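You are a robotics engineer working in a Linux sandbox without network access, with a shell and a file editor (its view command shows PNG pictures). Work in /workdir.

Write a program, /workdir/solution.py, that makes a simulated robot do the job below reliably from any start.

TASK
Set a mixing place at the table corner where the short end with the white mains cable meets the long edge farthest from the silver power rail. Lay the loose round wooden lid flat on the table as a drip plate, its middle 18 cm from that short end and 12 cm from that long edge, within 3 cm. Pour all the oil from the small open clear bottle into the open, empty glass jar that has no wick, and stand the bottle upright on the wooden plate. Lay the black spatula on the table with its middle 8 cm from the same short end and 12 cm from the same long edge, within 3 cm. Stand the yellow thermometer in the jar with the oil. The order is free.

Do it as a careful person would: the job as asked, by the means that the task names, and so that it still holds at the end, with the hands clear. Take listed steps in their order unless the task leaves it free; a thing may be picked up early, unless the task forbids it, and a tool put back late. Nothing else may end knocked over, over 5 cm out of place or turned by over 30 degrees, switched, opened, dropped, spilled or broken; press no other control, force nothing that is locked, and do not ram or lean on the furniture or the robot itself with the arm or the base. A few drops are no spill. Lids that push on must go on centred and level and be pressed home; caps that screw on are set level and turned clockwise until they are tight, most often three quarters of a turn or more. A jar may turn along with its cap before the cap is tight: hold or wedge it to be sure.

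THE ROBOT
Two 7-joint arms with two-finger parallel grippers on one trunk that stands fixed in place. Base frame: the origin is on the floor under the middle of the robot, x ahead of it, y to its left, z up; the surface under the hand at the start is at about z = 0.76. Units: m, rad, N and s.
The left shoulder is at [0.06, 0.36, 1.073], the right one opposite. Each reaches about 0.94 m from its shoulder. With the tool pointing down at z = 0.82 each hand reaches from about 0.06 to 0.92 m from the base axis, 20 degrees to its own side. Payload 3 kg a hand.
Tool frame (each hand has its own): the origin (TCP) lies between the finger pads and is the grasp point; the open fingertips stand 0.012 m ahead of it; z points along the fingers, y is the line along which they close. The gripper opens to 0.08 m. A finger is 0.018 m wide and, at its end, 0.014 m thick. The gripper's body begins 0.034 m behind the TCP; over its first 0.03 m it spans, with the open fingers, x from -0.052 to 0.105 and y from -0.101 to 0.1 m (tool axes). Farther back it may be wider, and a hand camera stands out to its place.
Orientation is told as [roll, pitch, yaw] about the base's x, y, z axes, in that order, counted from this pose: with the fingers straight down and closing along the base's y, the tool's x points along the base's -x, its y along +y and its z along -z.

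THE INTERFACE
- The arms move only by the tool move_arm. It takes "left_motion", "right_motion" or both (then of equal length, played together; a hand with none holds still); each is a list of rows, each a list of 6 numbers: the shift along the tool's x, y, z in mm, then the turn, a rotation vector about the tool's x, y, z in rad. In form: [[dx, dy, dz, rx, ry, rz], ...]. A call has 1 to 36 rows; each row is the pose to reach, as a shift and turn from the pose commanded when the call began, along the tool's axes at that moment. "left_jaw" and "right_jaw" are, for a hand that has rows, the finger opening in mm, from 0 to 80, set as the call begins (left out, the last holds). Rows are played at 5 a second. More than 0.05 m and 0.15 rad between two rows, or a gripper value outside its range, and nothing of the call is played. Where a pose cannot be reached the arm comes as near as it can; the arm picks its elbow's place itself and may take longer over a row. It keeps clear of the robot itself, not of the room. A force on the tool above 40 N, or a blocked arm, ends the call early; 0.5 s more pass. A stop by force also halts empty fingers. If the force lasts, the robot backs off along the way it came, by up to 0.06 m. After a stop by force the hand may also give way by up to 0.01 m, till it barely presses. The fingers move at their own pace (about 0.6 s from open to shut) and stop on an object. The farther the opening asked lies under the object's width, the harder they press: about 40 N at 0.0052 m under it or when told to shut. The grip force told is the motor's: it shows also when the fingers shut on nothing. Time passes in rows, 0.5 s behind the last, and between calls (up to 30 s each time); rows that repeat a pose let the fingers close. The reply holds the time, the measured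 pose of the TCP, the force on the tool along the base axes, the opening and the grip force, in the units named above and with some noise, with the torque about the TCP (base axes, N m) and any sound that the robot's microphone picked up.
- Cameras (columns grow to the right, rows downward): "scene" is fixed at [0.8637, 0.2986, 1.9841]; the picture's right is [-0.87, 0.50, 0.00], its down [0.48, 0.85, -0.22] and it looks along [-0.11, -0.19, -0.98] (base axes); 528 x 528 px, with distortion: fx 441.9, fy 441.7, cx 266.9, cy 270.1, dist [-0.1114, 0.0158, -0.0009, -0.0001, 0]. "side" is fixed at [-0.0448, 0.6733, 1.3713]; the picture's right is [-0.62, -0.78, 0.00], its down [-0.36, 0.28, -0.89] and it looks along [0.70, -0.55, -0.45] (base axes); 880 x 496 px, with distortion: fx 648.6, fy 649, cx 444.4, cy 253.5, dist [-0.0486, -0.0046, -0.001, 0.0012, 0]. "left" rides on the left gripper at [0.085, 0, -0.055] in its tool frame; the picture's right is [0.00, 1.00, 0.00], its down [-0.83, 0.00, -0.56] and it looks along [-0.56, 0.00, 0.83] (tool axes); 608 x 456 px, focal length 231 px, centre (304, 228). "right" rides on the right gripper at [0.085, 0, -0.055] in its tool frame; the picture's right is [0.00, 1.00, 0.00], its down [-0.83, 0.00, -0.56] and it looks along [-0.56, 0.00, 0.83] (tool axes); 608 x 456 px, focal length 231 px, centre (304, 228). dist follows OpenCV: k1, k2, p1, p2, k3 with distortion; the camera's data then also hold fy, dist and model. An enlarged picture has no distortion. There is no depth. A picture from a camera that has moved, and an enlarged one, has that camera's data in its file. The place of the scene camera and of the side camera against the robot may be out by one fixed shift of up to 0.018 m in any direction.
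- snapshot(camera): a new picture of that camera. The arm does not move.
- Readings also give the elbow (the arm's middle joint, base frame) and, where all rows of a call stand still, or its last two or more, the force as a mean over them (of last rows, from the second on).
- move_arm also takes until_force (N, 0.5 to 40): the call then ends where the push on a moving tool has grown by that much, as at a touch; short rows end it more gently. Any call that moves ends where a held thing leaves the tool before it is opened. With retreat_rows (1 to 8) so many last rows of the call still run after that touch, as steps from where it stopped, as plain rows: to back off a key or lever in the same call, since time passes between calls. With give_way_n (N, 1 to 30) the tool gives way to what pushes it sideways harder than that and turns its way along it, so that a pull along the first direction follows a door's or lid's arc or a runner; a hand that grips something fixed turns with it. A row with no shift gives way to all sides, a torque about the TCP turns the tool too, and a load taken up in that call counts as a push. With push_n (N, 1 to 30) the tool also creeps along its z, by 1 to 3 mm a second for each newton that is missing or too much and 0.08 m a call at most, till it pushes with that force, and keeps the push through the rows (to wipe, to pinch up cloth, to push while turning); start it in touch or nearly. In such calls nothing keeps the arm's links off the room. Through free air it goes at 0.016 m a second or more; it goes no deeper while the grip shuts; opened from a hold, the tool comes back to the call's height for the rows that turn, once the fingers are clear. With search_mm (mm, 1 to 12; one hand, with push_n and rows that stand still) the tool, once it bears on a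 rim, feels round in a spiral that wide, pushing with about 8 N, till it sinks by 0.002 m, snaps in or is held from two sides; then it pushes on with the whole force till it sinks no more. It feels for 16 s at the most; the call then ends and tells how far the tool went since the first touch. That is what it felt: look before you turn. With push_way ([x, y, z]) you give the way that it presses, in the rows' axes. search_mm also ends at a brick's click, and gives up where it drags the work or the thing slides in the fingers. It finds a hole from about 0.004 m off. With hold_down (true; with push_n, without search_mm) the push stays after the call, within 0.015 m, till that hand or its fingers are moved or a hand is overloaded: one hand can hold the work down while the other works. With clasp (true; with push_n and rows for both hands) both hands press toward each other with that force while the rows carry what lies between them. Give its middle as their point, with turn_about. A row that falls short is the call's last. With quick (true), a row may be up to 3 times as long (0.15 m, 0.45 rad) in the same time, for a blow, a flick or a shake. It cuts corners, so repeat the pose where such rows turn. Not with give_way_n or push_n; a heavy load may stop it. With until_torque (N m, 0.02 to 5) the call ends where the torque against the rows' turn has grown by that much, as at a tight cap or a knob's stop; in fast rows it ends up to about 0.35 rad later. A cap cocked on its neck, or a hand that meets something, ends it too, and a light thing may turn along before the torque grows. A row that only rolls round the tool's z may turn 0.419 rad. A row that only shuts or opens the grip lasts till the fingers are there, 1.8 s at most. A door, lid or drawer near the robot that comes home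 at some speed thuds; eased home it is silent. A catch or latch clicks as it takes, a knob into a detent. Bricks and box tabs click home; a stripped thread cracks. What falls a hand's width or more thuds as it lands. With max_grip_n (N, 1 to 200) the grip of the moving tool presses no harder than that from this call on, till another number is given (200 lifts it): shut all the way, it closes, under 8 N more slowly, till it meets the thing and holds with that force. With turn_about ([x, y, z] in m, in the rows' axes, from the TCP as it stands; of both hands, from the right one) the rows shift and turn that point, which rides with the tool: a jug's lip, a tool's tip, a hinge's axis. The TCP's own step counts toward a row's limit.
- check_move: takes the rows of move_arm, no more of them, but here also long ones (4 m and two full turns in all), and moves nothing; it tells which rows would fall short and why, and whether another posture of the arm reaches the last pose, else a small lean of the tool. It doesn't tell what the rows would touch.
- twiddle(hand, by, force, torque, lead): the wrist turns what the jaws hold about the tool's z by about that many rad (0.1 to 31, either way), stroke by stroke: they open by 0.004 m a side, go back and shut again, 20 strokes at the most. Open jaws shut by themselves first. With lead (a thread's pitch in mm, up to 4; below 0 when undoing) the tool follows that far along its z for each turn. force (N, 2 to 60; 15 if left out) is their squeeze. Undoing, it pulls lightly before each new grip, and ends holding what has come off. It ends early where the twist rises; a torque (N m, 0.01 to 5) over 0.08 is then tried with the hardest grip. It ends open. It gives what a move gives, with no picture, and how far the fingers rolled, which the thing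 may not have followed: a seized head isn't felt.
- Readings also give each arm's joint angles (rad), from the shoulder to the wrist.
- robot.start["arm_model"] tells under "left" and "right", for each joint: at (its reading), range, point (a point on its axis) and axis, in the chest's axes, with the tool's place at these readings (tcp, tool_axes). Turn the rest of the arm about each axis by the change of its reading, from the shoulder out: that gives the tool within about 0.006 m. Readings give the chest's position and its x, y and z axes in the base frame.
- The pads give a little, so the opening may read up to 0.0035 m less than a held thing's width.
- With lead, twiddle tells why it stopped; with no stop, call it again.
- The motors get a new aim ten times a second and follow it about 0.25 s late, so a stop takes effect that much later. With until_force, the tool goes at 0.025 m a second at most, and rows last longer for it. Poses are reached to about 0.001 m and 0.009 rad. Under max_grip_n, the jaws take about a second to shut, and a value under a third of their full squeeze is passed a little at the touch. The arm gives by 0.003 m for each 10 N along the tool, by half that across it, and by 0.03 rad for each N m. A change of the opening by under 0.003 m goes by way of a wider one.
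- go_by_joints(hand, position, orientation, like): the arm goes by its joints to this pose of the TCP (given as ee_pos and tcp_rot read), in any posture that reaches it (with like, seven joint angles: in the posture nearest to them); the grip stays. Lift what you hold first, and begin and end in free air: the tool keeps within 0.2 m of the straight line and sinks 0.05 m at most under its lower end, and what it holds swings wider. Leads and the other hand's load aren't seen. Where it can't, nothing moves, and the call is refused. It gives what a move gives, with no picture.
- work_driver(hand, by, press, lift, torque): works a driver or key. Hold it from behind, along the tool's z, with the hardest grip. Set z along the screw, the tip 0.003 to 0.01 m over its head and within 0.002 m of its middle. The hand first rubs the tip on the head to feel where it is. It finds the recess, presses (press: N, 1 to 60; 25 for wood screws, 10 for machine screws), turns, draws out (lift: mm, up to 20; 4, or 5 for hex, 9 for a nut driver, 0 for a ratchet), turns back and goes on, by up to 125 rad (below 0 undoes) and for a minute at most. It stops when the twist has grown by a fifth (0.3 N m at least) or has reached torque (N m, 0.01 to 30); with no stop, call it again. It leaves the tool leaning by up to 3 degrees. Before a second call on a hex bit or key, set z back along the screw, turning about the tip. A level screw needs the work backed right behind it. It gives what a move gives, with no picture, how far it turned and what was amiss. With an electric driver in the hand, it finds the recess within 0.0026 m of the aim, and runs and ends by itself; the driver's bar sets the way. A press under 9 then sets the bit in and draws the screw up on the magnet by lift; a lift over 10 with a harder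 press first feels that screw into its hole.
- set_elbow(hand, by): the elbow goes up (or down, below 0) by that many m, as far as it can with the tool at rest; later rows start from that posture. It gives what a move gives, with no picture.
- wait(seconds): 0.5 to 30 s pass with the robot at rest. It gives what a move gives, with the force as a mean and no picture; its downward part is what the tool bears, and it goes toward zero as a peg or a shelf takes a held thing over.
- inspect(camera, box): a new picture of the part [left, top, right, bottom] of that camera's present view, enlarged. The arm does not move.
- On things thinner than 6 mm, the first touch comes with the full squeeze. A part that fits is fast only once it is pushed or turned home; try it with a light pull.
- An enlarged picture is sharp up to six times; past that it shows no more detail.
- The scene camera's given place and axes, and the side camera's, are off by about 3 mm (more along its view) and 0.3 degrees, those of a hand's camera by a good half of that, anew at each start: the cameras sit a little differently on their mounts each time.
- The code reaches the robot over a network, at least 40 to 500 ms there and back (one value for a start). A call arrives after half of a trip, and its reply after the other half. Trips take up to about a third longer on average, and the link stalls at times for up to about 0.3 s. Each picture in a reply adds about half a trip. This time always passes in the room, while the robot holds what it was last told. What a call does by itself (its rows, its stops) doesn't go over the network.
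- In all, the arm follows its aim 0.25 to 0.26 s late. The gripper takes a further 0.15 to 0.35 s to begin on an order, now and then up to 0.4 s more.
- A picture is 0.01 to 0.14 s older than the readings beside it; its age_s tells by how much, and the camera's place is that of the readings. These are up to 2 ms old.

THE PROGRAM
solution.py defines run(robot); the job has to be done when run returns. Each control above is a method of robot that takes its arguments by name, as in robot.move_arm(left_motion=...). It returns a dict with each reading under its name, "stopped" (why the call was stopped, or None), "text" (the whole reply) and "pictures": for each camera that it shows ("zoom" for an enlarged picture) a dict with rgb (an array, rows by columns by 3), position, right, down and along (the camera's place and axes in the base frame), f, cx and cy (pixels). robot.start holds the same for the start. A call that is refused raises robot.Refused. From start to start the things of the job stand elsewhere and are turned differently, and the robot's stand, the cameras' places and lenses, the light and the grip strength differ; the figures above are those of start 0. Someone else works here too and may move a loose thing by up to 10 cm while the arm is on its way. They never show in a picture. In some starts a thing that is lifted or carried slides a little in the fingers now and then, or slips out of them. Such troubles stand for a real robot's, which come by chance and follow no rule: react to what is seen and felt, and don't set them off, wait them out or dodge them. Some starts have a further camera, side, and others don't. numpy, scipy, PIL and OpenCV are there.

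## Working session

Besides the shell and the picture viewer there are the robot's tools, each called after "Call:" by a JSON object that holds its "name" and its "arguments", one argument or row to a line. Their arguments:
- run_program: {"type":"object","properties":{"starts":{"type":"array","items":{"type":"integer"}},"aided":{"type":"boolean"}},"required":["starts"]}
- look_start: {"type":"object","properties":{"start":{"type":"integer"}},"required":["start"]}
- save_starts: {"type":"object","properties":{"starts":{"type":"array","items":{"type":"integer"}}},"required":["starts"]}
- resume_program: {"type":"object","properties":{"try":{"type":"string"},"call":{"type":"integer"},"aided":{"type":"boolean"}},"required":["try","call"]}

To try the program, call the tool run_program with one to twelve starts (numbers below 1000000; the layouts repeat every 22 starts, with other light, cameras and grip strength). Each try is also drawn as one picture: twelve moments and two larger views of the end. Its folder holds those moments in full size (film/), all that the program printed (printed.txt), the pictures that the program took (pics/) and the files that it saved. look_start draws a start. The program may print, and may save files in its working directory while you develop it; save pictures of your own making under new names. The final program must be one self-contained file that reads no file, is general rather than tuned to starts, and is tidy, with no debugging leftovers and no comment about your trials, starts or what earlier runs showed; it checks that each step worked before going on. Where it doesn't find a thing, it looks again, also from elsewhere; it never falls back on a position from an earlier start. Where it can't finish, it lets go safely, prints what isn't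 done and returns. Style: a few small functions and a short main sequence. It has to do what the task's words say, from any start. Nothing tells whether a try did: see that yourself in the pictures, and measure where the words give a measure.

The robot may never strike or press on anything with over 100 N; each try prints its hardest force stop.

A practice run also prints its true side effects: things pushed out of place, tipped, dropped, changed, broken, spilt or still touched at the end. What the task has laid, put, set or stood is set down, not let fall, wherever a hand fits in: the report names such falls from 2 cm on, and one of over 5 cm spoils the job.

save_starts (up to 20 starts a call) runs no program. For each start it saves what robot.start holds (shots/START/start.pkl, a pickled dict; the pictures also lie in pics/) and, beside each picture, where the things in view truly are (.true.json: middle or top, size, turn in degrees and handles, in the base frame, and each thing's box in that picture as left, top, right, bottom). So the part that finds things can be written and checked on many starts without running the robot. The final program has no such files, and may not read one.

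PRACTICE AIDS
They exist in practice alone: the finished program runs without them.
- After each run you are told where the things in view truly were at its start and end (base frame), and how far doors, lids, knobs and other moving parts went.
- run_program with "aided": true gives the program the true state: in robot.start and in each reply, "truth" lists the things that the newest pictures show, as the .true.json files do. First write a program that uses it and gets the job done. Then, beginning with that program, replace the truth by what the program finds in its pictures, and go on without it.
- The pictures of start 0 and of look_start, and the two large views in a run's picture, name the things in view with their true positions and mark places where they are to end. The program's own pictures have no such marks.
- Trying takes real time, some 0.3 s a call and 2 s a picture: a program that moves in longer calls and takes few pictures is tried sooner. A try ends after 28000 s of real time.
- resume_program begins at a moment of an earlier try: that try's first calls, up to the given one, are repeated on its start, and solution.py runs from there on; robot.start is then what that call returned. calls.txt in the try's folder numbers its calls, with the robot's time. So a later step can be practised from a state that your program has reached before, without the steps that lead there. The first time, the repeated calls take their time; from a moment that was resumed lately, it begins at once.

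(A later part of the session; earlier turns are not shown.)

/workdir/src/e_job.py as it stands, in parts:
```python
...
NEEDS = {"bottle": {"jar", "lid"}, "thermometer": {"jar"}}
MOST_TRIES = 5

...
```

```bash
cd /workdir; sed -i 's/^MOST_TRIES = 5/MOST_TRIES = 7/' src/e_job.py; cat build.sh; ./build.sh; wc solution.py; cat src/a_head.py src/c1_pic.py
```

```text
#!/bin/bash
cd /workdir; cat src/a_head.py src/b_motion.py src/c1_pic.py src/c2_things.py src/d_bench.py src/e_job.py > scratch/core.py
if [ "$1" = dev ]; then cat scratch/core.py src/z_dev.py > solution.py; else cp scratch/core.py solution.py; fi
python3 -m py_compile solution.py; wc -l solution.py
1240 solution.py
 1240  7220 60771 solution.py
"""Set a mixing place: drip plate, spatula, oil poured into the jar, thermometer stood in it.

A pose is (x, y, z, yaw, pitch) of the tool in the base frame. The fingers always close level;
with a positive pitch they lean towards the side of the hand camera.
A place is (x, y, z, angle) of a thing's foot. A hold is the tool's pose in the axes of the thing.
"""
import itertools
from typing import Callable, NamedTuple

import cv2
import numpy as np
from scipy.spatial.transform import Rotation

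TABLE = 0.76
SAFE = TABLE + 0.27
HANDS = ("left", "right")
DOWN = np.diag([-1.0, 1.0, -1.0])
UP = np.array([0.0, 0.0, 1.0, 0.0, 0.0])
deg = np.radians


class Trouble(Exception):
    """A step did not work as planned."""


# ---------------------------------------------------------------- pictures

class Picture:
    """A camera picture, in logarithmic colour with the camera's cast taken out."""

    def __init__(self, data, shift=0.0):
        self.data, self.position = data, np.array(data["position"]) + shift
        self.axes = np.array([data["right"], data["down"], data["along"]]).T
        self.size = np.array(data["rgb"].shape[1::-1])
        colour = np.log(data["rgb"].astype(np.float32) + 12)
        self.colour = colour - np.median(colour - colour.mean(2, keepdims=True), axis=(0, 1))
        self.edge_maps = {}

    def pixels(self, points):
        """Where points in the base frame lie in the picture, as complex numbers column + 1j * row."""
        seen = (points - self.position) @ self.axes
        flat = (seen[..., 0] + 1j * seen[..., 1]) / np.maximum(seen[..., 2], 1e-3)
        if "dist" in self.data:
            square = np.minimum(np.abs(flat) ** 2, 1.5)
            flat = flat * (1 + self.data["dist"][0] * square + self.data["dist"][1] * square ** 2)
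        return self.data["f"] * flat + complex(self.data["cx"] - 0.5, self.data["cy"] - 0.5)

    def shows(self, points):
        at = self.pixels(points)
        return (at.real > 1) & (at.imag > 1) & (at.real < self.size[0] - 2) & (at.imag < self.size[1] - 2)

    def colours(self, points):
        return sample(self.colour, self.pixels(points))

    def edge_map(self, blur):
        """Per pixel a complex number: twice the angle of the gradient, and how much it stands out."""
        if not self.edge_maps:
            slope = slopes(cv2.GaussianBlur(self.colour, (0, 0), 0.8))
            square = (slope ** 2).sum(2)
            self.edge_maps[0] = np.dstack([square.real, square.imag, (np.abs(slope) ** 2).sum(2)])
        if blur not in self.edge_maps:
            raw = self.edge_maps[0]
            near, wide = cv2.GaussianBlur(raw, (0, 0), blur), cv2.GaussianBlur(raw[..., 2], (0, 0), 2 * blur + 1)
            level = 0.7 * near[..., 2] + 0.3 * wide + 2 * np.median(raw[..., 2]) + 1e-6
            self.edge_maps[blur] = (near[..., :2] / level[..., None]).astype(np.float32)
        return self.edge_maps[blur]

    def edge_fit(self, strokes, slack):
        """How well the strokes (..., n, 2, 3) lie along edges, give or take `slack` metres."""
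        ends = self.pixels(strokes)
        distance = np.linalg.norm(strokes.reshape(-1, 3)[::97].mean(0) - self.position)
        blur = float(np.clip(np.round(0.5 * slack * self.data["f"] / distance, 1), 0.7, 25))
        edges = sample(self.edge_map(blur), ends.mean(-1))
        direction = (ends[..., 1] - ends[..., 0]) ** 2
        fits = -(edges[..., 0] * direction.real + edges[..., 1] * direction.imag) / (np.abs(direction) + 1e-9)
        return fits.mean(-1) / np.maximum((edges[..., 0] != 0).mean(-1), 0.7)


def sample(image, at):
    """The image's values at complex pixel places; zero outside."""
    flat = np.resize(at.astype(np.complex64), (at.size // 1000 + 1, 1000))
    values = cv2.remap(image, flat.view(np.float32).reshape(*flat.shape, 2), None, cv2.INTER_LINEAR)
    return values.reshape(flat.size, -1)[:at.size].reshape(*at.shape, -1)


def slopes(image):
    """The gradient of an image as complex numbers."""
    return (cv2.Sobel(image, cv2.CV_32F, 1, 0) + 1j * cv2.Sobel(image, cv2.CV_32F, 0, 1)) / 8


def table_grid(middle, angle, reach, cell):
    """A square of points at table height; its columns run along `angle`."""
    steps = np.arange(-reach, reach + cell / 2, cell)
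    return (np.array([*middle[:2], TABLE]) + steps[None, :, None] * heading(angle)
            + steps[:, None, None] * heading(angle + np.pi / 2))


def hand_camera_shift(picture, pose, gap):
    """The correction of a hand camera's place, along its right, that makes the fingers mirror images."""
    finger = np.array(list(itertools.product([0.009], gap / 2 + np.arange(-0.002, 0.02, 0.0004),
                                             np.arange(-0.022, 0.014, 0.0004))))

    def edges(points):
        return sample(picture.edge_map(0.7), picture.pixels(from_tool(pose, points)))

    return max(np.arange(-0.005, 0.005, 0.0001), key=lambda shift: np.sum(
        edges(finger - [0, shift, 0]) * edges(finger * [1, -1, 1] - [0, shift, 0]) * [1, -1]))


def scene_camera_shift(scene, hand_pictures):
    """The correction of the scene camera's place that makes the table top match the hands' views."""
    def flat_edges(picture, points):
        slope = slopes(cv2.GaussianBlur(picture.colours(points).mean(2), (0, 0), 1.2))
        inside = cv2.erode(picture.shows(points).astype(np.uint8), np.ones((9, 9)))
        edges = inside * slope ** 2 / (np.abs(slope) ** 2 + 0.05 ** 2)
        return np.dstack([edges.real, edges.imag]).astype(np.float32)

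    cell, margin, found = 0.002, 18, []
    grid = table_grid([0.62, 0], 0.0, 0.4, cell)
    from_hands = sum(flat_edges(picture, grid) for picture in hand_pictures)[margin:-margin, margin:-margin]
    for rise in np.arange(-0.024, 0.025, 0.004):
        fit = cv2.matchTemplate(flat_edges(scene, grid - [0, 0, rise]), from_hands, cv2.TM_CCORR_NORMED)
        _, best, _, (column, row) = cv2.minMaxLoc(fit)
        found.append((best, (margin - column) * cell, (margin - row) * cell, rise))
    best, *shift = max(found)
    return np.array(shift) if best > 0.3 else np.zeros(3)


# ---------------------------------------------------------------- the table

HEM = 0.047


def cloth_mask(picture, grid):
    """The table's black cloth in a view from above, and where the picture shows the room at all."""
    grey = picture.colours(grid).mean(2)
    valid = picture.shows(grid) & ((grid[..., 0] > 0.2) | (np.abs(grid[..., 1]) > 0.55))
    dark = valid & (grey < np.percentile(grey[valid], 12) + 0.45)
    dark = cv2.morphologyEx(dark.astype(np.uint8), cv2.MORPH_CLOSE, np.ones((5, 5)))
    _, labels, stats, _ = cv2.connectedComponentsWithStats(dark)
    return grey, labels == 1 + stats[1:, cv2.CC_STAT_AREA].argmax(), valid


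def first_edge(cloth, valid):
    """Rows and columns along the topmost straight edge of the cloth; None if it is out of view."""
    columns = np.flatnonzero(cloth.any(0))
    rows = cloth.argmax(0)[columns]
    seen = valid[np.maximum(rows - 4, 0), columns]
    support = np.convolve(np.bincount(rows[seen], minlength=len(cloth)), np.ones(3), "same")
    if support.max() < 55:
        return None
    top = np.argmax(support >= 55)
    on_edge = seen & (np.abs(rows - top - support[top:top + 5].argmax()) <= 3)
    return rows[on_edge] - 1, columns[on_edge]


def corner_frame(picture, long_edge, short_end, inside):
    """The corner between two edges of the cloth, and the directions away from the short end and the long edge.

    From beyond an edge, a camera sees the hem of the cloth that hangs down there instead.
    """
    spread = np.vstack([long_edge - long_edge.mean(0), np.cross(short_end - short_end.mean(0), [0, 0, 1])])
    along = np.linalg.svd(spread, full_matrices=False)[2][0]
    corner, ways = np.array([0, 0, TABLE]), []
    for edge, way in ((short_end, along), (long_edge, np.cross(along, [0, 0, 1]))):
        ways.append(way * np.sign((inside - edge.mean(0)) @ way))
        seen = np.median(edge @ ways[-1])
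        beyond = max(0, seen - picture.position @ ways[-1])
        corner = corner + ways[-1] * (seen + beyond * HEM / (picture.position[2] - TABLE))
    return np.array([corner, *ways])


def find_corners(picture):
    """Each way to read a corner in view, and how well rail and cable mark it as the mixing place."""
    cell = 0.004
    grey, cloth, valid = cloth_mask(picture, table_grid([0.8, 0], 0.0, 1.3, cell))
    slope = slopes(cv2.GaussianBlur(cloth.astype(np.float32), (0, 0), 3))
    angle = np.angle(np.sum(slope ** 4 * cv2.erode(valid.astype(np.uint8), np.ones((21, 21))))) / 4
    grid = table_grid([0.8, 0], angle, 1.3, cell)
    grey, cloth, valid = cloth_mask(picture, grid)
    bright = (valid & ~cloth).astype(np.float32)
    thin_and_white = cv2.morphologyEx(grey, cv2.MORPH_TOPHAT, np.ones((7, 7))) > 0.7
    corners = []
    for flip, turns in itertools.product((1, -1), range(4)):
        points, on_cloth, in_view, light, white = (
            np.rot90(layer, turns)[::flip] for layer in (grid, cloth, valid, bright, thin_and_white))
        long_edge, short_end = first_edge(on_cloth, in_view), first_edge(on_cloth.T, in_view.T)
        if long_edge is None or short_end is None:
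            continue
        top, left = int(np.median(long_edge[0])), int(np.median(short_end[0]))
        band, flank = cv2.blur(light, (170, 11)), cv2.blur(on_cloth.astype(np.float32), (170, 7))
        rail = (band * np.roll(flank, 20, 0) * np.roll(flank, -20, 0)).max(1)
        row = rail.argmax()
        cable = white[max(row - 15, 0):row + 15, left + 5:left + 45].any(0).mean()
        farthest = row - top > np.flatnonzero(on_cloth.any(1)).max() - row or row - top > 120
        frame = corner_frame(picture, points[long_edge], points[short_end[::-1]], points[top + 50, left + 50])
        corners.append((farthest * rail[row] * cable, frame))
    return corners
```

```bash
cd /workdir; cat src/c2_things.py; cat tools/ends.py tools/measure.py
```

```text
# ---------------------------------------------------------------- the things

def strokes(corners, z, count, closed=True):
    """Short strokes spread evenly along a polygon at height z, all given in mm."""
    corners = np.array([*corners, corners[0]] if closed else corners, float)
    run = np.append(0, np.cumsum(np.linalg.norm(np.diff(corners, axis=0), axis=1)))
    at = (np.arange(count)[:, None] + 0.5) * run[-1] / count + [-0.5, 0.5]
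    return np.stack([np.interp(at, run, corners[:, 0]), np.interp(at, run, corners[:, 1]), np.full(at.shape, z)], -1) / 1000


def ring(radius, z, count, span=180):
    """Strokes along a circle, to `span` degrees on both sides of the x axis."""
    return strokes(radius * heading(deg(np.linspace(-span, span, 181)))[:, :2], z, count, False)


def flanks(radius, heights):
    """Strokes along both sides of an upright cylinder that is seen from its x side."""
    return np.vstack([strokes([(-1, y), (1, y)], z, 1, False) for z in heights for y in (-radius, radius)])


def rounded_box(x0, x1, half, bevel):
    side = [(x0, half - bevel), (x0 + 0.3 * bevel, half - 0.3 * bevel), (x0 + bevel, half),
            (x1 - bevel, half), (x1 - 0.3 * bevel, half - 0.3 * bevel), (x1, half - bevel)]
    return side + [(x, -y) for x, y in side[::-1]]


def probe(y, z):
    """Strokes along both sides of the thermometer's probe."""
    return np.vstack([strokes([(20, y + side), (150, y + side)], z, 10, False) for side in (1.8, -1.8)])


def ramp(value, low, high):
    return np.clip((value - low) / (high - low), 0, 1)


def is_wood(colours):
    """Warm in colour, or too overexposed to tell."""
    return np.maximum(ramp(np.median(colours[..., 0] - colours[..., 2], -1), 0.1, 0.2),
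                      0.75 * ramp(np.median(colours.mean(-1), -1), 5.35, 5.45))


def is_yellow(colours):
    return ramp(np.median(colours[..., 1] - colours[..., 2], -1), 0.25, 0.55)


def is_all_yellow(colours):
    return is_yellow(colours[..., None, :]).min(-1)


def is_black(colours):
    return ramp(np.median(colours.mean(-1), -1), 4.8, 4.4)


def is_pale(colours):
    return ramp(np.percentile(colours.mean(-1), 25, -1), 4.3, 4.7)


def is_clear(colours):
    """Given three rings of colours (mouth, round it, body): nothing red or yellow, and no bright cap on the mouth."""
    mouth, around, body = np.split(colours, 3, -2)
    tint = np.maximum(*(np.median(-np.diff(part), -2) for part in (mouth, body)))
    brighter = mouth.mean(-1).min(-1) - around.mean(-1).min(-1)
    return ramp(tint[..., 0], 0.08, 0.04) * ramp(tint[..., 1], 0.2, 0.11) * ramp(brighter, 1.0, 0.6)


def is_any_colour(colours):
    return np.ones(colours.shape[:-2])


class Kind(NamedTuple):
    """What a thing looks like, in its own axes with the origin under it."""
    radius: float
    height: float
    outline: np.ndarray
    spots: np.ndarray
    colour_test: Callable
    least_fit: float
    long: bool = False
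    near_end: int = 0

    @property
    def extent(self):
        return np.hypot(self.outline[..., 0], self.outline[..., 1]).max()


SPATULA_EDGE = ((-103, -7), (-100, -2), (-93, 0), (-50, -0.5), (0, 0.5), (38, 4.5), (53, 16), (65, 19), (80, 19), (95, 16),
                (102, 9), (103.5, -18), (80, -19.5), (55, -19), (38, -9.5), (25, -7.5), (0, -10), (-45, -13.5), (-90, -14.5),
                (-99, -12))
PROBE_TIP = np.array([0.154, 0, 0.006])
KINDS = {
    "lid": Kind(0.037, 0.018, np.vstack([ring(36.5, 18, 36), ring(36.5, 9, 10, 80)]), ring(30, 18, 8)[:, 0], is_wood, 0.6),
    "jar": Kind(0.036, 0.079, np.vstack([ring(35, 78.5, 36), ring(35, 2, 14, 85), flanks(35.5, range(15, 70, 12))]),
                np.vstack([ring(28, 79, 10), ring(44, 79, 10), ring(28, 40, 10)])[:, 0], is_clear, 0.62),
    "bottle": Kind(0.0245, 0.091, np.vstack([ring(20, 86, 24), ring(17, 78, 14), ring(24, 2, 14, 85),
                                             flanks(24.5, range(10, 50, 9))]),
                   np.vstack([ring(11, 91, 8), ring(30, 91, 8), ring(19, 45, 8)])[:, 0], is_clear, 0.6),
    "spatula": Kind(0.0, 0.012, np.vstack([strokes(SPATULA_EDGE, 6, 36), strokes(SPATULA_EDGE[5:15], 4, 16, False)]),
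                    strokes([(-80, -7), (0, -5), (90, 0)], 6, 7, False)[:, 0], is_black, 0.68, True),
    "thermometer": Kind(0.028, 0.028, np.vstack([
        strokes(rounded_box(-14.5, 14.5, 22.5, 10), 25, 16), strokes(rounded_box(-11.5, 3.5, 13, 1), 28, 10),
        strokes(rounded_box(5, 12, 16.5, 2), 28, 8), probe(0, 7)]),
        np.array([(x, y, 0.027) for x in (-0.006, 0.0) for y in (-0.018, 0.018)]), is_yellow, 0.5, True),
    "melter": Kind(0.075, 0.187, ring(58, 175, 36), ring(46, 184, 12)[:, 0], is_pale, 0.65),
    "closed jar": Kind(0.038, 0.092, ring(35.5, 88, 36), ring(28, 88, 12)[:, 0], is_pale, 0.65),
}


def tumbled(half_width, bevel, height, probe_y, probe_z, end):
    """The thermometer when it does not lie face up, as seen from over one end of it."""
    head = strokes(rounded_box(-14.5, 14.5, half_width, bevel), height / 2, 20)
    head = head - end * head[..., :1] * [0, 0, height / 50]
    return KINDS["thermometer"]._replace(outline=np.vstack([head, probe(probe_y, probe_z)]), colour_test=is_all_yellow,
                                         spots=0.6 * head[::3, 0] + 0.4 * head.mean((0, 1)), near_end=end)


FACE_DOWN_OR_ON_EDGE = [tumbled(*shape, end) for end in (1, -1)
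                        for shape in ((22.5, 10, 28, 0, 20), (13, 3, 48, 9.5, 14), (13, 3, 48, -9.5, 14))]
HELD_OUTLINES = {"bottle": ((1, ring(20.2, 91, 36)), (0.4, ring(16.4, 91, 36)), (-0.7, ring(23, 91, 36))),
                 "thermometer": ((1, KINDS["thermometer"].outline - [0, 0, 0.002]),)}


def climb(score, guesses, steps, slack):
    """Improve the best guesses in ever smaller steps; returns them and their scores, best first."""
    moves = np.array(list(itertools.product(*[(0, -step, step) if step else (0,) for step in steps])))
    values = np.concatenate([score(part, slack) for part in np.array_split(guesses, len(guesses) // 4000 + 1)])
    guesses, keep = guesses[np.argsort(-values)], 240
    while slack > 0.0004:
        moves, slack, guesses, keep = moves / 2, slack / 2, guesses[:keep], max(keep // 2, 12)
        for _ in range(2):
            near = guesses[:, None] + moves
            values = score(near, max(slack, 0.001))
            guesses, first = np.unique(near[np.arange(len(near)), values.argmax(1)].round(6), axis=0, return_index=True)
            values = values.max(1)[first]
        order = np.argsort(-values)
        guesses, values = guesses[order], values[order]
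    return guesses, values


def kind_at(name, place):
    """What a thing looks like at this place; on the plate, the bottle takes its colour and stands out less."""
    return KINDS[name]._replace(colour_test=is_any_colour, least_fit=0.52) if place[2] > TABLE + 0.01 else KINDS[name]


def match(picture, kind, middle, reach):
    """The places within `reach` of `middle` that look like this kind and how well they fit, best first."""
    def colour_fit(places):
        facing = kind.near_end * np.sum((picture.position - places[..., :3]) * heading(places[..., 3]), -1) >= 0
        return facing * kind.colour_test(picture.colours(placed(kind.spots, places)))

    def score(places, slack):
        if not kind.long:
            places = places.copy()
            places[..., 3] = np.arctan2(picture.position[1] - places[..., 1], picture.position[0] - places[..., 0])
        return picture.edge_fit(placed(kind.outline, places), slack) * colour_fit(places)

    cell, turn = (0.007, deg(7.5)) if kind.long else (0.004, 0.0)
    spots = table_grid(middle, 0.0, reach, cell).reshape(-1, 3) + [0, 0, middle[2] - TABLE]
    spots = spots[apart(spots, middle) <= reach]
    close = np.linalg.norm(picture.position - middle[:3]) < 0.25
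    angles = middle[3] + turn * (np.arange(-3, 4) if close else np.arange(-24, 24)) if kind.long else [0.0]
    guesses = np.column_stack([np.repeat(spots, len(angles), 0), np.tile(angles, len(spots))])
    guesses = guesses[colour_fit(guesses) > 0.3]
    if not len(guesses):
        return []
    rise = 0.003 if close and not kind.long else 0
    found = []
    for place, fit in zip(*climb(score, guesses, [cell, cell, rise, turn], cell)):
        if all(apart(place, other) > 0.02 for other, _ in found):
            found.append((np.array([*place[:2], middle[2], wrapped(place[3])]), fit))
    return found


def best_fit(found):
    return found[0][1] if found else 0


def find(picture, name, middle, reach):
    """The likely places of a thing and their fits; a thermometer may have tumbled."""
    found = match(picture, kind_at(name, middle), middle, reach)
    if name == "thermometer" and best_fit(found) < 0.65:
        return max([found] + [match(picture, kind, middle, reach) for kind in FACE_DOWN_OR_ON_EDGE], key=best_fit)
    return found


def held_fit(picture, pose, holds, outline, slack):
    """How well the outline of the thing in the hand lies along edges, for each of the holds."""
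    in_tool = (outline.reshape(-1, 3) - holds[..., None, :3]) @ rotation(holds)
    return picture.edge_fit(from_tool(pose, in_tool).reshape(*holds.shape[:-1], -1, 2, 3), slack)


def find_hold(picture, pose, name, hold):
    """The hold on a thing as the hand camera shows it, and how well it fits."""
    def score(holds, slack):
        return sum(weight * held_fit(picture, pose, holds, outline, slack) for weight, outline in HELD_OUTLINES[name])

    shifts = np.arange(-0.021, 0.022, 0.003)
    guesses = hold + np.array(list(itertools.product(shifts, [0], [*shifts, 0.024, 0.027], [0], [0])))
    holds, fits = climb(score, guesses, [0.003, 0.002, 0.003, deg(2) * KINDS[name].long, 0], 0.003)
    return holds[0], fits[0]


def find_swing(picture, pose, hold):
    """How far the bottle has swung in the fingers, judged by its floor as seen through its mouth; 0 if unclear."""
    mouth, swings = (0, 0, KINDS["bottle"].height), deg(np.arange(-20, 13))
    holds = np.array([tool_pose(mouth, hold[3], hold[4] + swing, to_tool(hold, mouth)) for swing in swings])
    fits = held_fit(picture, pose, holds, ring(21.5, 6, 36), 0.001)
    return swings[fits.argmax()] * (fits.max() > 0.7)


import sys,glob,json,cv2,numpy as np
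def fit(f,lab,box,w=300,h=240):
    im=cv2.imread(f); H,W=im.shape[:2]; im=im[int(box[1]*H):int(box[3]*H),int(box[0]*W):int(box[2]*W)]
    s=max(w/im.shape[1],h/im.shape[0])+1e-3; im=cv2.resize(im,None,fx=s,fy=s,interpolation=cv2.INTER_CUBIC)
    y,x=(im.shape[0]-h)//2,(im.shape[1]-w)//2; im=im[y:y+h,x:x+w].copy(); cv2.putText(im,lab,(4,16),0,0.5,(0,255,255),1); return im
cols=[]
for d in sorted(glob.glob('/workdir/runs/'+sys.argv[1]+'*')):
    Z=[(f,json.load(open(f[:-4]+'.json'))) for f in sorted(glob.glob(d+'/pics/*_zoom.png'))]
    low=[(f,j) for f,j in Z if 0.9<j['position'][2]<1.01 and -0.96<j['along'][2]<-0.8]
    k=max(i for i,(f,j) in enumerate(low) if j['f']>450 and j['position'][2]<0.965)
    end=[f for f,j in Z if 1.05<j['position'][2]<1.3 and j['position'][1]>0.3][-1]
    cols.append(np.vstack([fit(low[k+1][0],d[-3:]+' after pour',(.2,.2,.8,.85)),fit(end,d[-3:]+' end',(0,0,1,1))]))
while len(cols)%5: cols.append(cols[0]*0)
cv2.imwrite('/workdir/view/a.png',np.vstack([np.hstack(cols[i:i+5]) for i in range(0,len(cols),5)]))
import numpy as np
def show(R):
    for s,(top,yaw,lid,sp,bo,jar,th) in R.items():
        a=np.radians(yaw)+np.pi; u=np.array([np.cos(a),np.sin(a)]); v=np.array([u[1],-u[0]]); c=np.array(top)-0.99*u-0.341*v
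        f=lambda p:np.array([(p-c)@u,(p-c)@v])*100
        print(s,'lid',f(lid).round(1),'spat',f(sp).round(1),'miss',round(np.linalg.norm(f(lid)-[18,12]),1),round(np.linalg.norm(f(sp)-[8,12]),1),'bottle mm',round(1000*np.hypot(*np.subtract(lid,bo))),'th-jar mm',round(1000*np.hypot(*np.subtract(jar,th))))
```

```bash
cd /workdir; cp solution.py scratch/solution_v4.py; rm -rf scratch/src_v4; cp -r src scratch/src_v4; grep -n -i -E "truth|pickle|open\(|_spy|debug|start[0-9]" solution.py; md5sum solution.py
```

```text
175abb1384b6027f58a99a59dada404c  solution.py
```

Call:
{"name": "run_program", "arguments": {
  "starts": [400,401,402,403,404,405,406,407,408,409,410]
}}

```text
start 400: the program ran to its end; ended at 271 s after 141 calls; force stops 0; side effects: none; picture: runs/045_start400/film.png
truly, at the start (base frame, m): wooden lid middle [0.643, -0.163, 0.771], turned -135.0 degrees; class table top [1.167, 0.417, 0.76], turned -135.0 degrees; oil bottle middle [0.746, 0.004, 0.805], turned -43.0 degrees; candle jar middle [0.482, 0.154, 0.8], turned -11.0 degrees; spatula middle [0.606, 0.196, 0.765], turned -45.0 degrees; thermometer middle [0.702, 0.26, 0.775], turned -135.0 degrees; jar top [0.482, 0.154, 0.77], turned -11.0 degrees; bottle stand middle [1.186, 0.213, 0.78], turned 141.0 degrees; wick tube middle [0.496, -0.244, 0.766], turned -132.0 degrees; care card middle [0.681, -0.248, 0.762], turned -43.0 degrees; laminated menu middle [0.686, -0.194, 0.761], turned -43.0 degrees; laminated guide middle [0.689, -0.195, 0.762], turned -44.0 degrees; melter lid middle [0.839, -0.065, 0.938], turned -127.0 degrees; work mat middle [0.698, -0.194, 0.76], turned -43.0 degrees
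truly, at the end (base frame, m): wooden lid middle [0.437, -0.005, 0.768], turned -140.0 degrees; class table top [1.167, 0.417, 0.76], turned -135.0 degrees; oil bottle middle [0.439, -0.007, 0.822], turned 15.0 degrees; candle jar middle [0.486, 0.156, 0.8], turned -10.0 degrees; spatula middle [0.371, -0.076, 0.764], turned -48.0 degrees; thermometer middle [0.471, 0.142, 0.843], turned 123.0 degrees; jar top [0.486, 0.156, 0.77], turned -10.0 degrees; bottle stand middle [1.186, 0.213, 0.78], turned 141.0 degrees; wick tube middle [0.496, -0.244, 0.766], turned -132.0 degrees
truly, parts that move: melter handle turns from 0 (shut) to 132 (open) degrees: 0 at the start, 0 to 0 on the way, 0 at the end; melter heat switch turns from 0 (shut) to 14 (open) degrees: -0 at the start, -0 to -0 on the way, -0 at the end; power button slides from 0 (shut) to 1 (open) mm: -0 at the start, -0 to -0 on the way, -0 at the end; unit button slides from 0 (shut) to 1 (open) mm: -0 at the start, -0 to -0 on the way, -0 at the end; melter handle turns from 0 (shut) to 132 (open) degrees: 0 at the start, 0 to 0 on the way, 0 at the end; melter handle turns from 0 (shut) to 132 (open) degrees: 0 at the start, 0 to 0 on the way, 0 at the end; melter handle turns from 0 (shut) to 132 (open) degrees: 0 at the start, 0 to 0 on the way, 0 at the end
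The mixing place is set.

start 401: the program ran to its end; ended at 282 s after 143 calls; force stops 0; side effects: none; picture: runs/045_start401/film.png
truly, at the start (base frame, m): wooden lid middle [0.643, -0.163, 0.771], turned -135.0 degrees; class table top [1.167, 0.417, 0.76], turned -135.0 degrees; oil bottle middle [0.746, 0.004, 0.805], turned -43.0 degrees; candle jar middle [0.503, 0.149, 0.8], turned -98.0 degrees; spatula middle [0.617, 0.171, 0.765], turned -45.0 degrees; thermometer middle [0.701, 0.26, 0.775], turned -135.0 degrees; jar top [0.503, 0.149, 0.77], turned -98.0 degrees; bottle stand middle [1.215, 0.237, 0.78], turned -53.0 degrees; wick tube middle [0.496, -0.243, 0.766], turned -132.0 degrees; melter lid middle [0.839, -0.065, 0.938], turned -127.0 degrees; laminated menu middle [0.686, -0.194, 0.761], turned -43.0 degrees; laminated guide middle [0.689, -0.195, 0.762], turned -44.0 degrees; care card middle [0.681, -0.248, 0.762], turned -43.0 degrees; work mat middle [0.698, -0.194, 0.76], turned -43.0 degrees; wick sticker middle [0.644, 0.022, 0.762], turned -121.0 degrees; wick holder middle [0.7, -0.027, 0.762], turned -48.0 degrees
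truly, at the end (base frame, m): wooden lid middle [0.438, 0.003, 0.768], turned -140.0 degrees; class table top [1.167, 0.417, 0.76], turned -135.0 degrees; oil bottle middle [0.439, 0.002, 0.822], turned 16.0 degrees; candle jar middle [0.503, 0.149, 0.8], turned -98.0 degrees; spatula middle [0.369, -0.067, 0.764], turned -48.0 degrees; thermometer middle [0.495, 0.13, 0.843], turned 154.0 degrees; jar top [0.503, 0.149, 0.77], turned -98.0 degrees; bottle stand middle [1.215, 0.237, 0.78], turned -53.0 degrees; wick tube middle [0.496, -0.243, 0.766], turned -132.0 degrees
truly, parts that move: melter heat switch turns from 0 (shut) to 14 (open) degrees: -0 at the start, -0 to -0 on the way, -0 at the end; melter handle turns from 0 (shut) to 132 (open) degrees: 0 at the start, 0 to 0 on the way, 0 at the end; power button slides from 0 (shut) to 1 (open) mm: -0 at the start, -0 to -0 on the way, -0 at the end; unit button slides from 0 (shut) to 1 (open) mm: -0 at the start, -0 to -0 on the way, -0 at the end; melter handle turns from 0 (shut) to 132 (open) degrees: 0 at the start, 0 to 0 on the way, 0 at the end; melter handle turns from 0 (shut) to 132 (open) degrees: 0 at the start, 0 to 0 on the way, 0 at the end; melter handle turns from 0 (shut) to 132 (open) degrees: 0 at the start, 0 to 0 on the way, 0 at the end
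The mixing place is set.

start 402: the program ran to its end; ended at 299 s after 174 calls; force stops 0; side effects: none; picture: runs/045_start402/film.png
truly, at the start (base frame, m): wooden lid middle [0.644, -0.233, 0.771], turned -135.0 degrees; class table top [1.167, 0.346, 0.76], turned -135.0 degrees; oil bottle middle [0.592, 0.022, 0.805], turned 71.0 degrees; candle jar middle [0.506, 0.079, 0.8], turned -42.0 degrees; spatula middle [0.621, 0.095, 0.765], turned -45.0 degrees; thermometer middle [0.702, 0.19, 0.775], turned -135.0 degrees; jar top [0.506, 0.079, 0.77], turned -42.0 degrees; bottle stand middle [1.178, 0.171, 0.78], turned 130.0 degrees; melter lid middle [0.839, -0.136, 0.938], turned -127.0 degrees; melter lid middle [0.925, 0.08, 0.938], turned 124.0 degrees; wick tube middle [0.496, -0.314, 0.766], turned -132.0 degrees; probe cap middle [0.649, 0.242, 0.766], turned -135.0 degrees; laminated menu middle [0.686, -0.264, 0.761], turned -43.0 degrees; laminated guide middle [0.689, -0.266, 0.762], turned -44.0 degrees; work mat middle [0.698, -0.265, 0.76], turned -43.0 degrees; care card middle [0.681, -0.318, 0.762], turned -43.0 degrees
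truly, at the end (base frame, m): wooden lid middle [0.442, -0.072, 0.768], turned -140.0 degrees; class table top [1.167, 0.346, 0.76], turned -135.0 degrees; oil bottle middle [0.443, -0.071, 0.822], turned 55.0 degrees; candle jar middle [0.506, 0.079, 0.8], turned -42.0 degrees; spatula middle [0.37, -0.14, 0.764], turned -82.0 degrees; thermometer middle [0.498, 0.061, 0.843], turned 148.0 degrees; jar top [0.506, 0.079, 0.77], turned -42.0 degrees; bottle stand middle [1.178, 0.171, 0.78], turned 130.0 degrees; wick tube middle [0.496, -0.314, 0.766], turned -132.0 degrees
truly, parts that move: melter heat switch turns from 0 (shut) to 14 (open) degrees: -0 at the start, -0 to -0 on the way, -0 at the end; melter handle turns from 0 (shut) to 132 (open) degrees: 0 at the start, 0 to 0 on the way, 0 at the end; power button slides from 0 (shut) to 1 (open) mm: -0 at the start, -0 to -0 on the way, -0 at the end; unit button slides from 0 (shut) to 1 (open) mm: -0 at the start, -0 to -0 on the way, -0 at the end; melter handle turns from 0 (shut) to 132 (open) degrees: 0 at the start, 0 to 0 on the way, 0 at the end; melter handle turns from 0 (shut) to 132 (open) degrees: 0 at the start, 0 to 0 on the way, 0 at the end
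The spatula has to wait: no free way to grasp the spatula.
The spatula has to wait: the left hand did not get there: stopped in row 13 (left hand): the held thing left the tool; the commanded pose is now the measured one.
The mixing place is set.

start 403: the program ran to its end; ended at 278 s after 145 calls; force stops 0; side effects: none; picture: runs/045_start403/film.png
truly, at the start (base frame, m): wooden lid middle [0.643, -0.163, 0.771], turned -135.0 degrees; class table top [1.167, 0.417, 0.76], turned -135.0 degrees; oil bottle middle [0.746, 0.004, 0.805], turned -43.0 degrees; candle jar middle [0.514, 0.103, 0.8], turned -4.0 degrees; spatula middle [0.637, 0.166, 0.765], turned -45.0 degrees; thermometer middle [0.701, 0.26, 0.775], turned -135.0 degrees; jar top [0.514, 0.103, 0.77], turned -4.0 degrees; bottle stand middle [1.249, 0.248, 0.78], turned -50.0 degrees; melter lid middle [0.839, -0.065, 0.938], turned -127.0 degrees; probe cap middle [0.649, 0.312, 0.766], turned -135.0 degrees; melter lid middle [0.925, 0.15, 0.938], turned 124.0 degrees
truly, at the end (base frame, m): wooden lid middle [0.439, -0.005, 0.768], turned -140.0 degrees; class table top [1.167, 0.417, 0.76], turned -135.0 degrees; oil bottle middle [0.44, -0.002, 0.822], turned 1.0 degrees; candle jar middle [0.514, 0.103, 0.8], turned -4.0 degrees; spatula middle [0.37, -0.073, 0.764], turned -49.0 degrees; thermometer middle [0.504, 0.085, 0.843], turned 150.0 degrees; jar top [0.514, 0.103, 0.77], turned -4.0 degrees; bottle stand middle [1.249, 0.248, 0.78], turned -50.0 degrees; wick tube middle [0.496, -0.243, 0.766], turned -132.0 degrees
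truly, parts that move: melter handle turns from 0 (shut) to 132 (open) degrees: 0 at the start, 0 to 0 on the way, 0 at the end; melter heat switch turns from 0 (shut) to 14 (open) degrees: -0 at the start, -0 to -0 on the way, -0 at the end; power button slides from 0 (shut) to 1 (open) mm: -0 at the start, -0 to -0 on the way, -0 at the end; unit button slides from 0 (shut) to 1 (open) mm: -0 at the start, -0 to -0 on the way, -0 at the end; melter handle turns from 0 (shut) to 132 (open) degrees: 0 at the start, 0 to 0 on the way, 0 at the end; melter handle turns from 0 (shut) to 132 (open) degrees: 0 at the start, 0 to 0 on the way, 0 at the end; melter handle turns from 0 (shut) to 132 (open) degrees: 0 at the start, 0 to 0 on the way, 0 at the end
The mixing place is set.

start 404: the program ran to its end; ended at 260 s after 143 calls; force stops 0; side effects: none; picture: runs/045_start404/film.png
truly, at the start (base frame, m): wooden lid middle [0.643, -0.163, 0.771], turned -135.0 degrees; class table top [1.167, 0.417, 0.76], turned -135.0 degrees; oil bottle middle [0.746, 0.004, 0.805], turned -43.0 degrees; candle jar middle [0.616, 0.08, 0.8], turned 41.0 degrees; spatula middle [0.637, 0.166, 0.765], turned -45.0 degrees; thermometer middle [0.702, 0.26, 0.775], turned -135.0 degrees; jar top [0.616, 0.08, 0.77], turned 41.0 degrees; bottle stand middle [1.224, 0.209, 0.78], turned -48.0 degrees; wick tube middle [0.496, -0.244, 0.766], turned -132.0 degrees; care card middle [0.681, -0.248, 0.762], turned -43.0 degrees; laminated menu middle [0.686, -0.194, 0.761], turned -43.0 degrees; laminated guide middle [0.689, -0.195, 0.762], turned -44.0 degrees; work mat middle [0.698, -0.194, 0.76], turned -43.0 degrees; melter lid middle [0.839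, -0.065, 0.938], turned -127.0 degrees; probe cap middle [0.649, 0.312, 0.766], turned -135.0 degrees
truly, at the end (base frame, m): wooden lid middle [0.44, 0.003, 0.768], turned -140.0 degrees; class table top [1.167, 0.417, 0.76], turned -135.0 degrees; oil bottle middle [0.436, -0.007, 0.822], turned 16.0 degrees; candle jar middle [0.616, 0.08, 0.8], turned 41.0 degrees; spatula middle [0.37, -0.076, 0.764], turned -47.0 degrees; thermometer middle [0.599, 0.068, 0.843], turned 123.0 degrees; jar top [0.616, 0.08, 0.77], turned 41.0 degrees; bottle stand middle [1.224, 0.209, 0.78], turned -48.0 degrees; wick tube middle [0.496, -0.244, 0.766], turned -132.0 degrees
truly, parts that move: melter heat switch turns from 0 (shut) to 14 (open) degrees: -0 at the start, -0 to -0 on the way, -0 at the end; melter handle turns from 0 (shut) to 132 (open) degrees: 0 at the start, 0 to 0 on the way, 0 at the end; power button slides from 0 (shut) to 1 (open) mm: -0 at the start, -0 to -0 on the way, -0 at the end; unit button slides from 0 (shut) to 1 (open) mm: -0 at the start, -0 to -0 on the way, -0 at the end; melter handle turns from 0 (shut) to 132 (open) degrees: 0 at the start, 0 to 0 on the way, 0 at the end; melter handle turns from 0 (shut) to 132 (open) degrees: 0 at the start, 0 to 0 on the way, 0 at the end; melter handle turns from 0 (shut) to 132 (open) degrees: 0 at the start, 0 to 0 on the way, 0 at the end
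The mixing place is set.

start 405: the program ran to its end; ended at 333 s after 149 calls; force stops 0; side effects: none; picture: runs/045_start405/film.png
truly, at the start (base frame, m): wooden lid middle [0.714, -0.162, 0.771], turned -135.0 degrees; class table top [1.238, 0.417, 0.76], turned -135.0 degrees; oil bottle middle [0.829, 0.012, 0.805], turned 142.0 degrees; candle jar middle [0.565, 0.173, 0.8], turned -105.0 degrees; spatula middle [0.708, 0.166, 0.765], turned -45.0 degrees; thermometer middle [0.772, 0.26, 0.775], turned -135.0 degrees; jar top [0.565, 0.173, 0.77], turned -105.0 degrees; bottle stand middle [1.34, 0.192, 0.78], turned -135.0 degrees
truly, at the end (base frame, m): wooden lid middle [0.51, -0.003, 0.768], turned -132.0 degrees; class table top [1.238, 0.417, 0.76], turned -135.0 degrees; oil bottle middle [0.507, -0.006, 0.822], turned -172.0 degrees; candle jar middle [0.565, 0.173, 0.8], turned -105.0 degrees; spatula middle [0.443, -0.074, 0.764], turned 133.0 degrees; thermometer middle [0.559, 0.153, 0.843], turned 161.0 degrees; jar top [0.565, 0.173, 0.77], turned -105.0 degrees; bottle stand middle [1.34, 0.192, 0.78], turned -135.0 degrees
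truly, parts that move: melter handle turns from 0 (shut) to 132 (open) degrees: 0 at the start, 0 to 0 on the way, 0 at the end; melter heat switch turns from 0 (shut) to 14 (open) degrees: -0 at the start, -0 to -0 on the way, -0 at the end; power button slides from 0 (shut) to 1 (open) mm: -0 at the start, -0 to -0 on the way, -0 at the end; unit button slides from 0 (shut) to 1 (open) mm: -0 at the start, -0 to -0 on the way, -0 at the end; melter handle turns from 0 (shut) to 132 (open) degrees: 0 at the start, 0 to 0 on the way, 0 at the end; melter handle turns from 0 (shut) to 132 (open) degrees: 0 at the start, 0 to 0 on the way, 0 at the end; melter handle turns from 0 (shut) to 132 (open) degrees: 0 at the start, 0 to 0 on the way, 0 at the end
The mixing place is set.

start 406: the program ran to its end; ended at 293 s after 145 calls; force stops 0; side effects: none; picture: runs/045_start406/film.png
truly, at the start (base frame, m): wooden lid middle [0.643, -0.163, 0.771], turned -135.0 degrees; class table top [1.167, 0.417, 0.76], turned -135.0 degrees; oil bottle middle [0.746, 0.004, 0.805], turned -43.0 degrees; candle jar middle [0.559, 0.111, 0.8], turned 60.0 degrees; spatula middle [0.605, 0.201, 0.765], turned -45.0 degrees; thermometer middle [0.701, 0.26, 0.775], turned -135.0 degrees; jar top [0.559, 0.111, 0.77], turned 60.0 degrees; bottle stand middle [1.239, 0.212, 0.78], turned -60.0 degrees; wick tube middle [0.496, -0.243, 0.766], turned -132.0 degrees; melter lid middle [0.839, -0.065, 0.938], turned -127.0 degrees; care card middle [0.681, -0.248, 0.762], turned -43.0 degrees; laminated menu middle [0.686, -0.194, 0.761], turned -43.0 degrees; laminated guide middle [0.689, -0.195, 0.762], turned -44.0 degrees; work mat middle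 [0.698, -0.194, 0.76], turned -43.0 degrees; melter heat switch middle [0.812, -0.101, 0.784], turned to -0.0 degrees (shut 0.0, open 14.0); wick holder middle [0.7, -0.027, 0.762], turned -48.0 degrees
truly, at the end (base frame, m): wooden lid middle [0.437, -0.004, 0.768], turned -141.0 degrees; class table top [1.167, 0.417, 0.76], turned -135.0 degrees; oil bottle middle [0.44, -0.006, 0.822], turned 14.0 degrees; candle jar middle [0.559, 0.111, 0.8], turned 60.0 degrees; spatula middle [0.365, -0.075, 0.764], turned -46.0 degrees; thermometer middle [0.54, 0.107, 0.843], turned 112.0 degrees; jar top [0.559, 0.111, 0.77], turned 60.0 degrees; bottle stand middle [1.239, 0.212, 0.78], turned -60.0 degrees; wick tube middle [0.496, -0.243, 0.766], turned -132.0 degrees
truly, parts that move: melter heat switch turns from 0 (shut) to 14 (open) degrees: -0 at the start, -0 to -0 on the way, -0 at the end; melter handle turns from 0 (shut) to 132 (open) degrees: 0 at the start, 0 to 0 on the way, 0 at the end; power button slides from 0 (shut) to 1 (open) mm: -0 at the start, -0 to -0 on the way, -0 at the end; unit button slides from 0 (shut) to 1 (open) mm: -0 at the start, -0 to -0 on the way, -0 at the end; melter handle turns from 0 (shut) to 132 (open) degrees: 0 at the start, 0 to 0 on the way, 0 at the end; melter handle turns from 0 (shut) to 132 (open) degrees: 0 at the start, 0 to 0 on the way, 0 at the end; melter handle turns from 0 (shut) to 132 (open) degrees: 0 at the start, 0 to 0 on the way, 0 at the end
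The mixing place is set.

start 407: the program ran to its end; ended at 263 s after 142 calls; force stops 0; side effects: none; picture: runs/045_start407/film.png
truly, at the start (base frame, m): wooden lid middle [0.679, -0.127, 0.771], turned -135.0 degrees; class table top [1.202, 0.452, 0.76], turned -135.0 degrees; oil bottle middle [0.781, 0.039, 0.805], turned -43.0 degrees; candle jar middle [0.547, 0.144, 0.8], turned 177.0 degrees; spatula middle [0.67, 0.194, 0.765], turned -45.0 degrees; thermometer middle [0.737, 0.296, 0.775], turned -135.0 degrees; jar top [0.547, 0.144, 0.77], turned 177.0 degrees; bottle stand middle [1.141, 0.327, 0.78], turned 43.0 degrees; melter lid middle [0.875, -0.029, 0.938], turned -127.0 degrees; care card middle [0.717, -0.212, 0.762], turned -43.0 degrees; laminated menu middle [0.721, -0.158, 0.761], turned -43.0 degrees; laminated guide middle [0.725, -0.16, 0.762], turned -44.0 degrees; wick tube middle [0.531, -0.208, 0.766], turned -132.0 degrees; work mat middle [0.733, -0.159, 0.76], turned -43.0 degrees; melter handle middle [0.883, 0.04, 0.875], turned to 0.0 degrees (shut 0.0, open 132.0); melter heat switch middle [0.847, -0.066, 0.784], turned to -0.0 degrees (shut 0.0, open 14.0)
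truly, at the end (base frame, m): wooden lid middle [0.476, 0.032, 0.768], turned -142.0 degrees; class table top [1.202, 0.452, 0.76], turned -135.0 degrees; oil bottle middle [0.478, 0.032, 0.822], turned 33.0 degrees; candle jar middle [0.547, 0.144, 0.8], turned 177.0 degrees; spatula middle [0.405, -0.035, 0.764], turned -46.0 degrees; thermometer middle [0.54, 0.126, 0.843], turned 155.0 degrees; jar top [0.547, 0.144, 0.77], turned 177.0 degrees; bottle stand middle [1.141, 0.327, 0.78], turned 43.0 degrees
truly, parts that move: melter handle turns from 0 (shut) to 132 (open) degrees: 0 at the start, 0 to 0 on the way, 0 at the end; melter heat switch turns from 0 (shut) to 14 (open) degrees: -0 at the start, -0 to -0 on the way, -0 at the end; power button slides from 0 (shut) to 1 (open) mm: -0 at the start, -0 to -0 on the way, -0 at the end; unit button slides from 0 (shut) to 1 (open) mm: -0 at the start, -0 to -0 on the way, -0 at the end; melter handle turns from 0 (shut) to 132 (open) degrees: 0 at the start, 0 to 0 on the way, 0 at the end; melter handle turns from 0 (shut) to 132 (open) degrees: 0 at the start, 0 to 0 on the way, 0 at the end; melter handle turns from 0 (shut) to 132 (open) degrees: 0 at the start, 0 to 0 on the way, 0 at the end
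The mixing place is set.

start 408: the program ran to its end; ended at 314 s after 171 calls; force stops 0; side effects: none; picture: runs/045_start408/film.png
truly, at the start (base frame, m): wooden lid middle [0.608, -0.198, 0.771], turned -135.0 degrees; class table top [1.132, 0.382, 0.76], turned -135.0 degrees; oil bottle middle [0.711, -0.031, 0.805], turned -43.0 degrees; candle jar middle [0.501, 0.088, 0.8], turned 116.0 degrees; spatula middle [0.593, 0.117, 0.765], turned -45.0 degrees; thermometer middle [0.666, 0.225, 0.775], turned -135.0 degrees; jar top [0.501, 0.088, 0.77], turned 116.0 degrees; bottle stand middle [1.177, 0.217, 0.78], turned -41.0 degrees; wick tube middle [0.461, -0.279, 0.766], turned -132.0 degrees; melter lid middle [0.804, -0.1, 0.938], turned -127.0 degrees; care card middle [0.646, -0.283, 0.762], turned -43.0 degrees; laminated menu middle [0.651, -0.229, 0.761], turned -43.0 degrees; laminated guide middle [0.654, -0.23, 0.762], turned -44.0 degrees; work mat middle [0.663, -0.23, 0.76], turned -43.0 degrees; melter lid middle [0.889, 0.115, 0.938], turned 124.0 degrees; wick holder middle [0.664, -0.062, 0.762], turned -48.0 degrees
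truly, at the end (base frame, m): wooden lid middle [0.4, -0.038, 0.768], turned -138.0 degrees; class table top [1.132, 0.382, 0.76], turned -135.0 degrees; oil bottle middle [0.398, -0.04, 0.822], turned -26.0 degrees; candle jar middle [0.501, 0.088, 0.8], turned 116.0 degrees; spatula middle [0.327, -0.104, 0.764], turned -46.0 degrees; thermometer middle [0.486, 0.074, 0.843], turned 133.0 degrees; jar top [0.501, 0.088, 0.77], turned 116.0 degrees; bottle stand middle [1.177, 0.217, 0.78], turned -41.0 degrees; wick tube middle [0.461, -0.279, 0.766], turned -132.0 degrees
truly, parts that move: melter heat switch turns from 0 (shut) to 14 (open) degrees: -0 at the start, -0 to -0 on the way, -0 at the end; melter handle turns from 0 (shut) to 132 (open) degrees: 0 at the start, 0 to 0 on the way, 0 at the end; power button slides from 0 (shut) to 1 (open) mm: -0 at the start, -0 to -0 on the way, -0 at the end; unit button slides from 0 (shut) to 1 (open) mm: -0 at the start, -0 to -0 on the way, -0 at the end; melter handle turns from 0 (shut) to 132 (open) degrees: 0 at the start, 0 to 0 on the way, 0 at the end; melter handle turns from 0 (shut) to 132 (open) degrees: 0 at the start, 0 to 0 on the way, 0 at the end; melter handle turns from 0 (shut) to 132 (open) degrees: 0 at the start, 0 to 0 on the way, 0 at the end
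The bottle has to wait: the left hand did not get there: stopped in row 22 (left hand): the held thing left the tool; the commanded pose is now the measured one.
The mixing place is set.

start 409: the program ran to its end; ended at 274 s after 142 calls; force stops 0; side effects: none; picture: runs/045_start409/film.png
truly, at the start (base frame, m): wooden lid middle [0.608, -0.198, 0.771], turned -135.0 degrees; class table top [1.132, 0.382, 0.76], turned -135.0 degrees; oil bottle middle [0.711, -0.031, 0.805], turned -43.0 degrees; candle jar middle [0.573, 0.044, 0.8], turned -125.0 degrees; spatula middle [0.602, 0.131, 0.765], turned -45.0 degrees; thermometer middle [0.666, 0.225, 0.775], turned -135.0 degrees; jar top [0.573, 0.044, 0.77], turned -125.0 degrees; bottle stand middle [1.165, 0.263, 0.78], turned -44.0 degrees; melter lid middle [0.804, -0.1, 0.938], turned -127.0 degrees; melter lid middle [0.889, 0.115, 0.938], turned 124.0 degrees; wick tube middle [0.461, -0.279, 0.766], turned -132.0 degrees
truly, at the end (base frame, m): wooden lid middle [0.403, -0.037, 0.768], turned -143.0 degrees; class table top [1.132, 0.382, 0.76], turned -135.0 degrees; oil bottle middle [0.402, -0.039, 0.822], turned 26.0 degrees; candle jar middle [0.573, 0.044, 0.8], turned -125.0 degrees; spatula middle [0.334, -0.107, 0.764], turned 133.0 degrees; thermometer middle [0.553, 0.036, 0.843], turned 118.0 degrees; jar top [0.573, 0.044, 0.77], turned -125.0 degrees; bottle stand middle [1.165, 0.263, 0.78], turned -44.0 degrees; wick tube middle [0.461, -0.279, 0.766], turned -132.0 degrees
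truly, parts that move: melter handle turns from 0 (shut) to 132 (open) degrees: 0 at the start, 0 to 0 on the way, 0 at the end; melter heat switch turns from 0 (shut) to 14 (open) degrees: -0 at the start, -0 to -0 on the way, -0 at the end; power button slides from 0 (shut) to 1 (open) mm: -0 at the start, -0 to -0 on the way, -0 at the end; unit button slides from 0 (shut) to 1 (open) mm: -0 at the start, -0 to -0 on the way, -0 at the end; melter handle turns from 0 (shut) to 132 (open) degrees: 0 at the start, 0 to 0 on the way, 0 at the end; melter handle turns from 0 (shut) to 132 (open) degrees: 0 at the start, 0 to 0 on the way, 0 at the end; melter handle turns from 0 (shut) to 132 (open) degrees: 0 at the start, 0 to 0 on the way, 0 at the end
The mixing place is set.

start 410: the program ran to its end; ended at 285 s after 143 calls; force stops 0; side effects: none; picture: runs/045_start410/film.png
truly, at the start (base frame, m): wooden lid middle [0.608, -0.198, 0.771], turned -135.0 degrees; class table top [1.132, 0.382, 0.76], turned -135.0 degrees; oil bottle middle [0.711, -0.031, 0.805], turned -43.0 degrees; candle jar middle [0.468, 0.11, 0.8], turned -82.0 degrees; spatula middle [0.568, 0.149, 0.765], turned -45.0 degrees; thermometer middle [0.666, 0.225, 0.775], turned -135.0 degrees; jar top [0.468, 0.11, 0.77], turned -82.0 degrees; bottle stand middle [1.234, 0.156, 0.78], turned -135.0 degrees; probe cap middle [0.614, 0.277, 0.766], turned -135.0 degrees; melter lid middle [0.804, -0.1, 0.938], turned -127.0 degrees; laminated guide middle [0.73, 0.261, 0.761], turned -134.0 degrees; laminated menu middle [0.733, 0.26, 0.762], turned -134.0 degrees; melter lid middle [0.889, 0.115, 0.938], turned 124.0 degrees; work mat middle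 [0.742, 0.248, 0.76], turned -135.0 degrees
truly, at the end (base frame, m): wooden lid middle [0.402, -0.039, 0.768], turned -138.0 degrees; class table top [1.132, 0.382, 0.76], turned -135.0 degrees; oil bottle middle [0.401, -0.04, 0.822], turned 29.0 degrees; candle jar middle [0.468, 0.11, 0.8], turned -82.0 degrees; spatula middle [0.329, -0.107, 0.764], turned -46.0 degrees; thermometer middle [0.448, 0.105, 0.843], turned 102.0 degrees; jar top [0.468, 0.11, 0.77], turned -82.0 degrees; bottle stand middle [1.234, 0.156, 0.78], turned -135.0 degrees; wick tube middle [0.461, -0.279, 0.766], turned -132.0 degrees; power button middle [0.417, 0.11, 0.896], slid to -0.0 (shut 0.0, open 0.001)
truly, parts that move: melter handle turns from 0 (shut) to 132 (open) degrees: 0 at the start, 0 to 0 on the way, 0 at the end; melter heat switch turns from 0 (shut) to 14 (open) degrees: -0 at the start, -0 to -0 on the way, -0 at the end; power button slides from 0 (shut) to 1 (open) mm: -0 at the start, -0 to -0 on the way, -0 at the end; unit button slides from 0 (shut) to 1 (open) mm: -0 at the start, -0 to -0 on the way, -0 at the end; melter handle turns from 0 (shut) to 132 (open) degrees: 0 at the start, 0 to 0 on the way, 0 at the end; melter handle turns from 0 (shut) to 132 (open) degrees: 0 at the start, 0 to 0 on the way, 0 at the end; melter handle turns from 0 (shut) to 132 (open) degrees: 0 at the start, 0 to 0 on the way, 0 at the end
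The mixing place is set.
```

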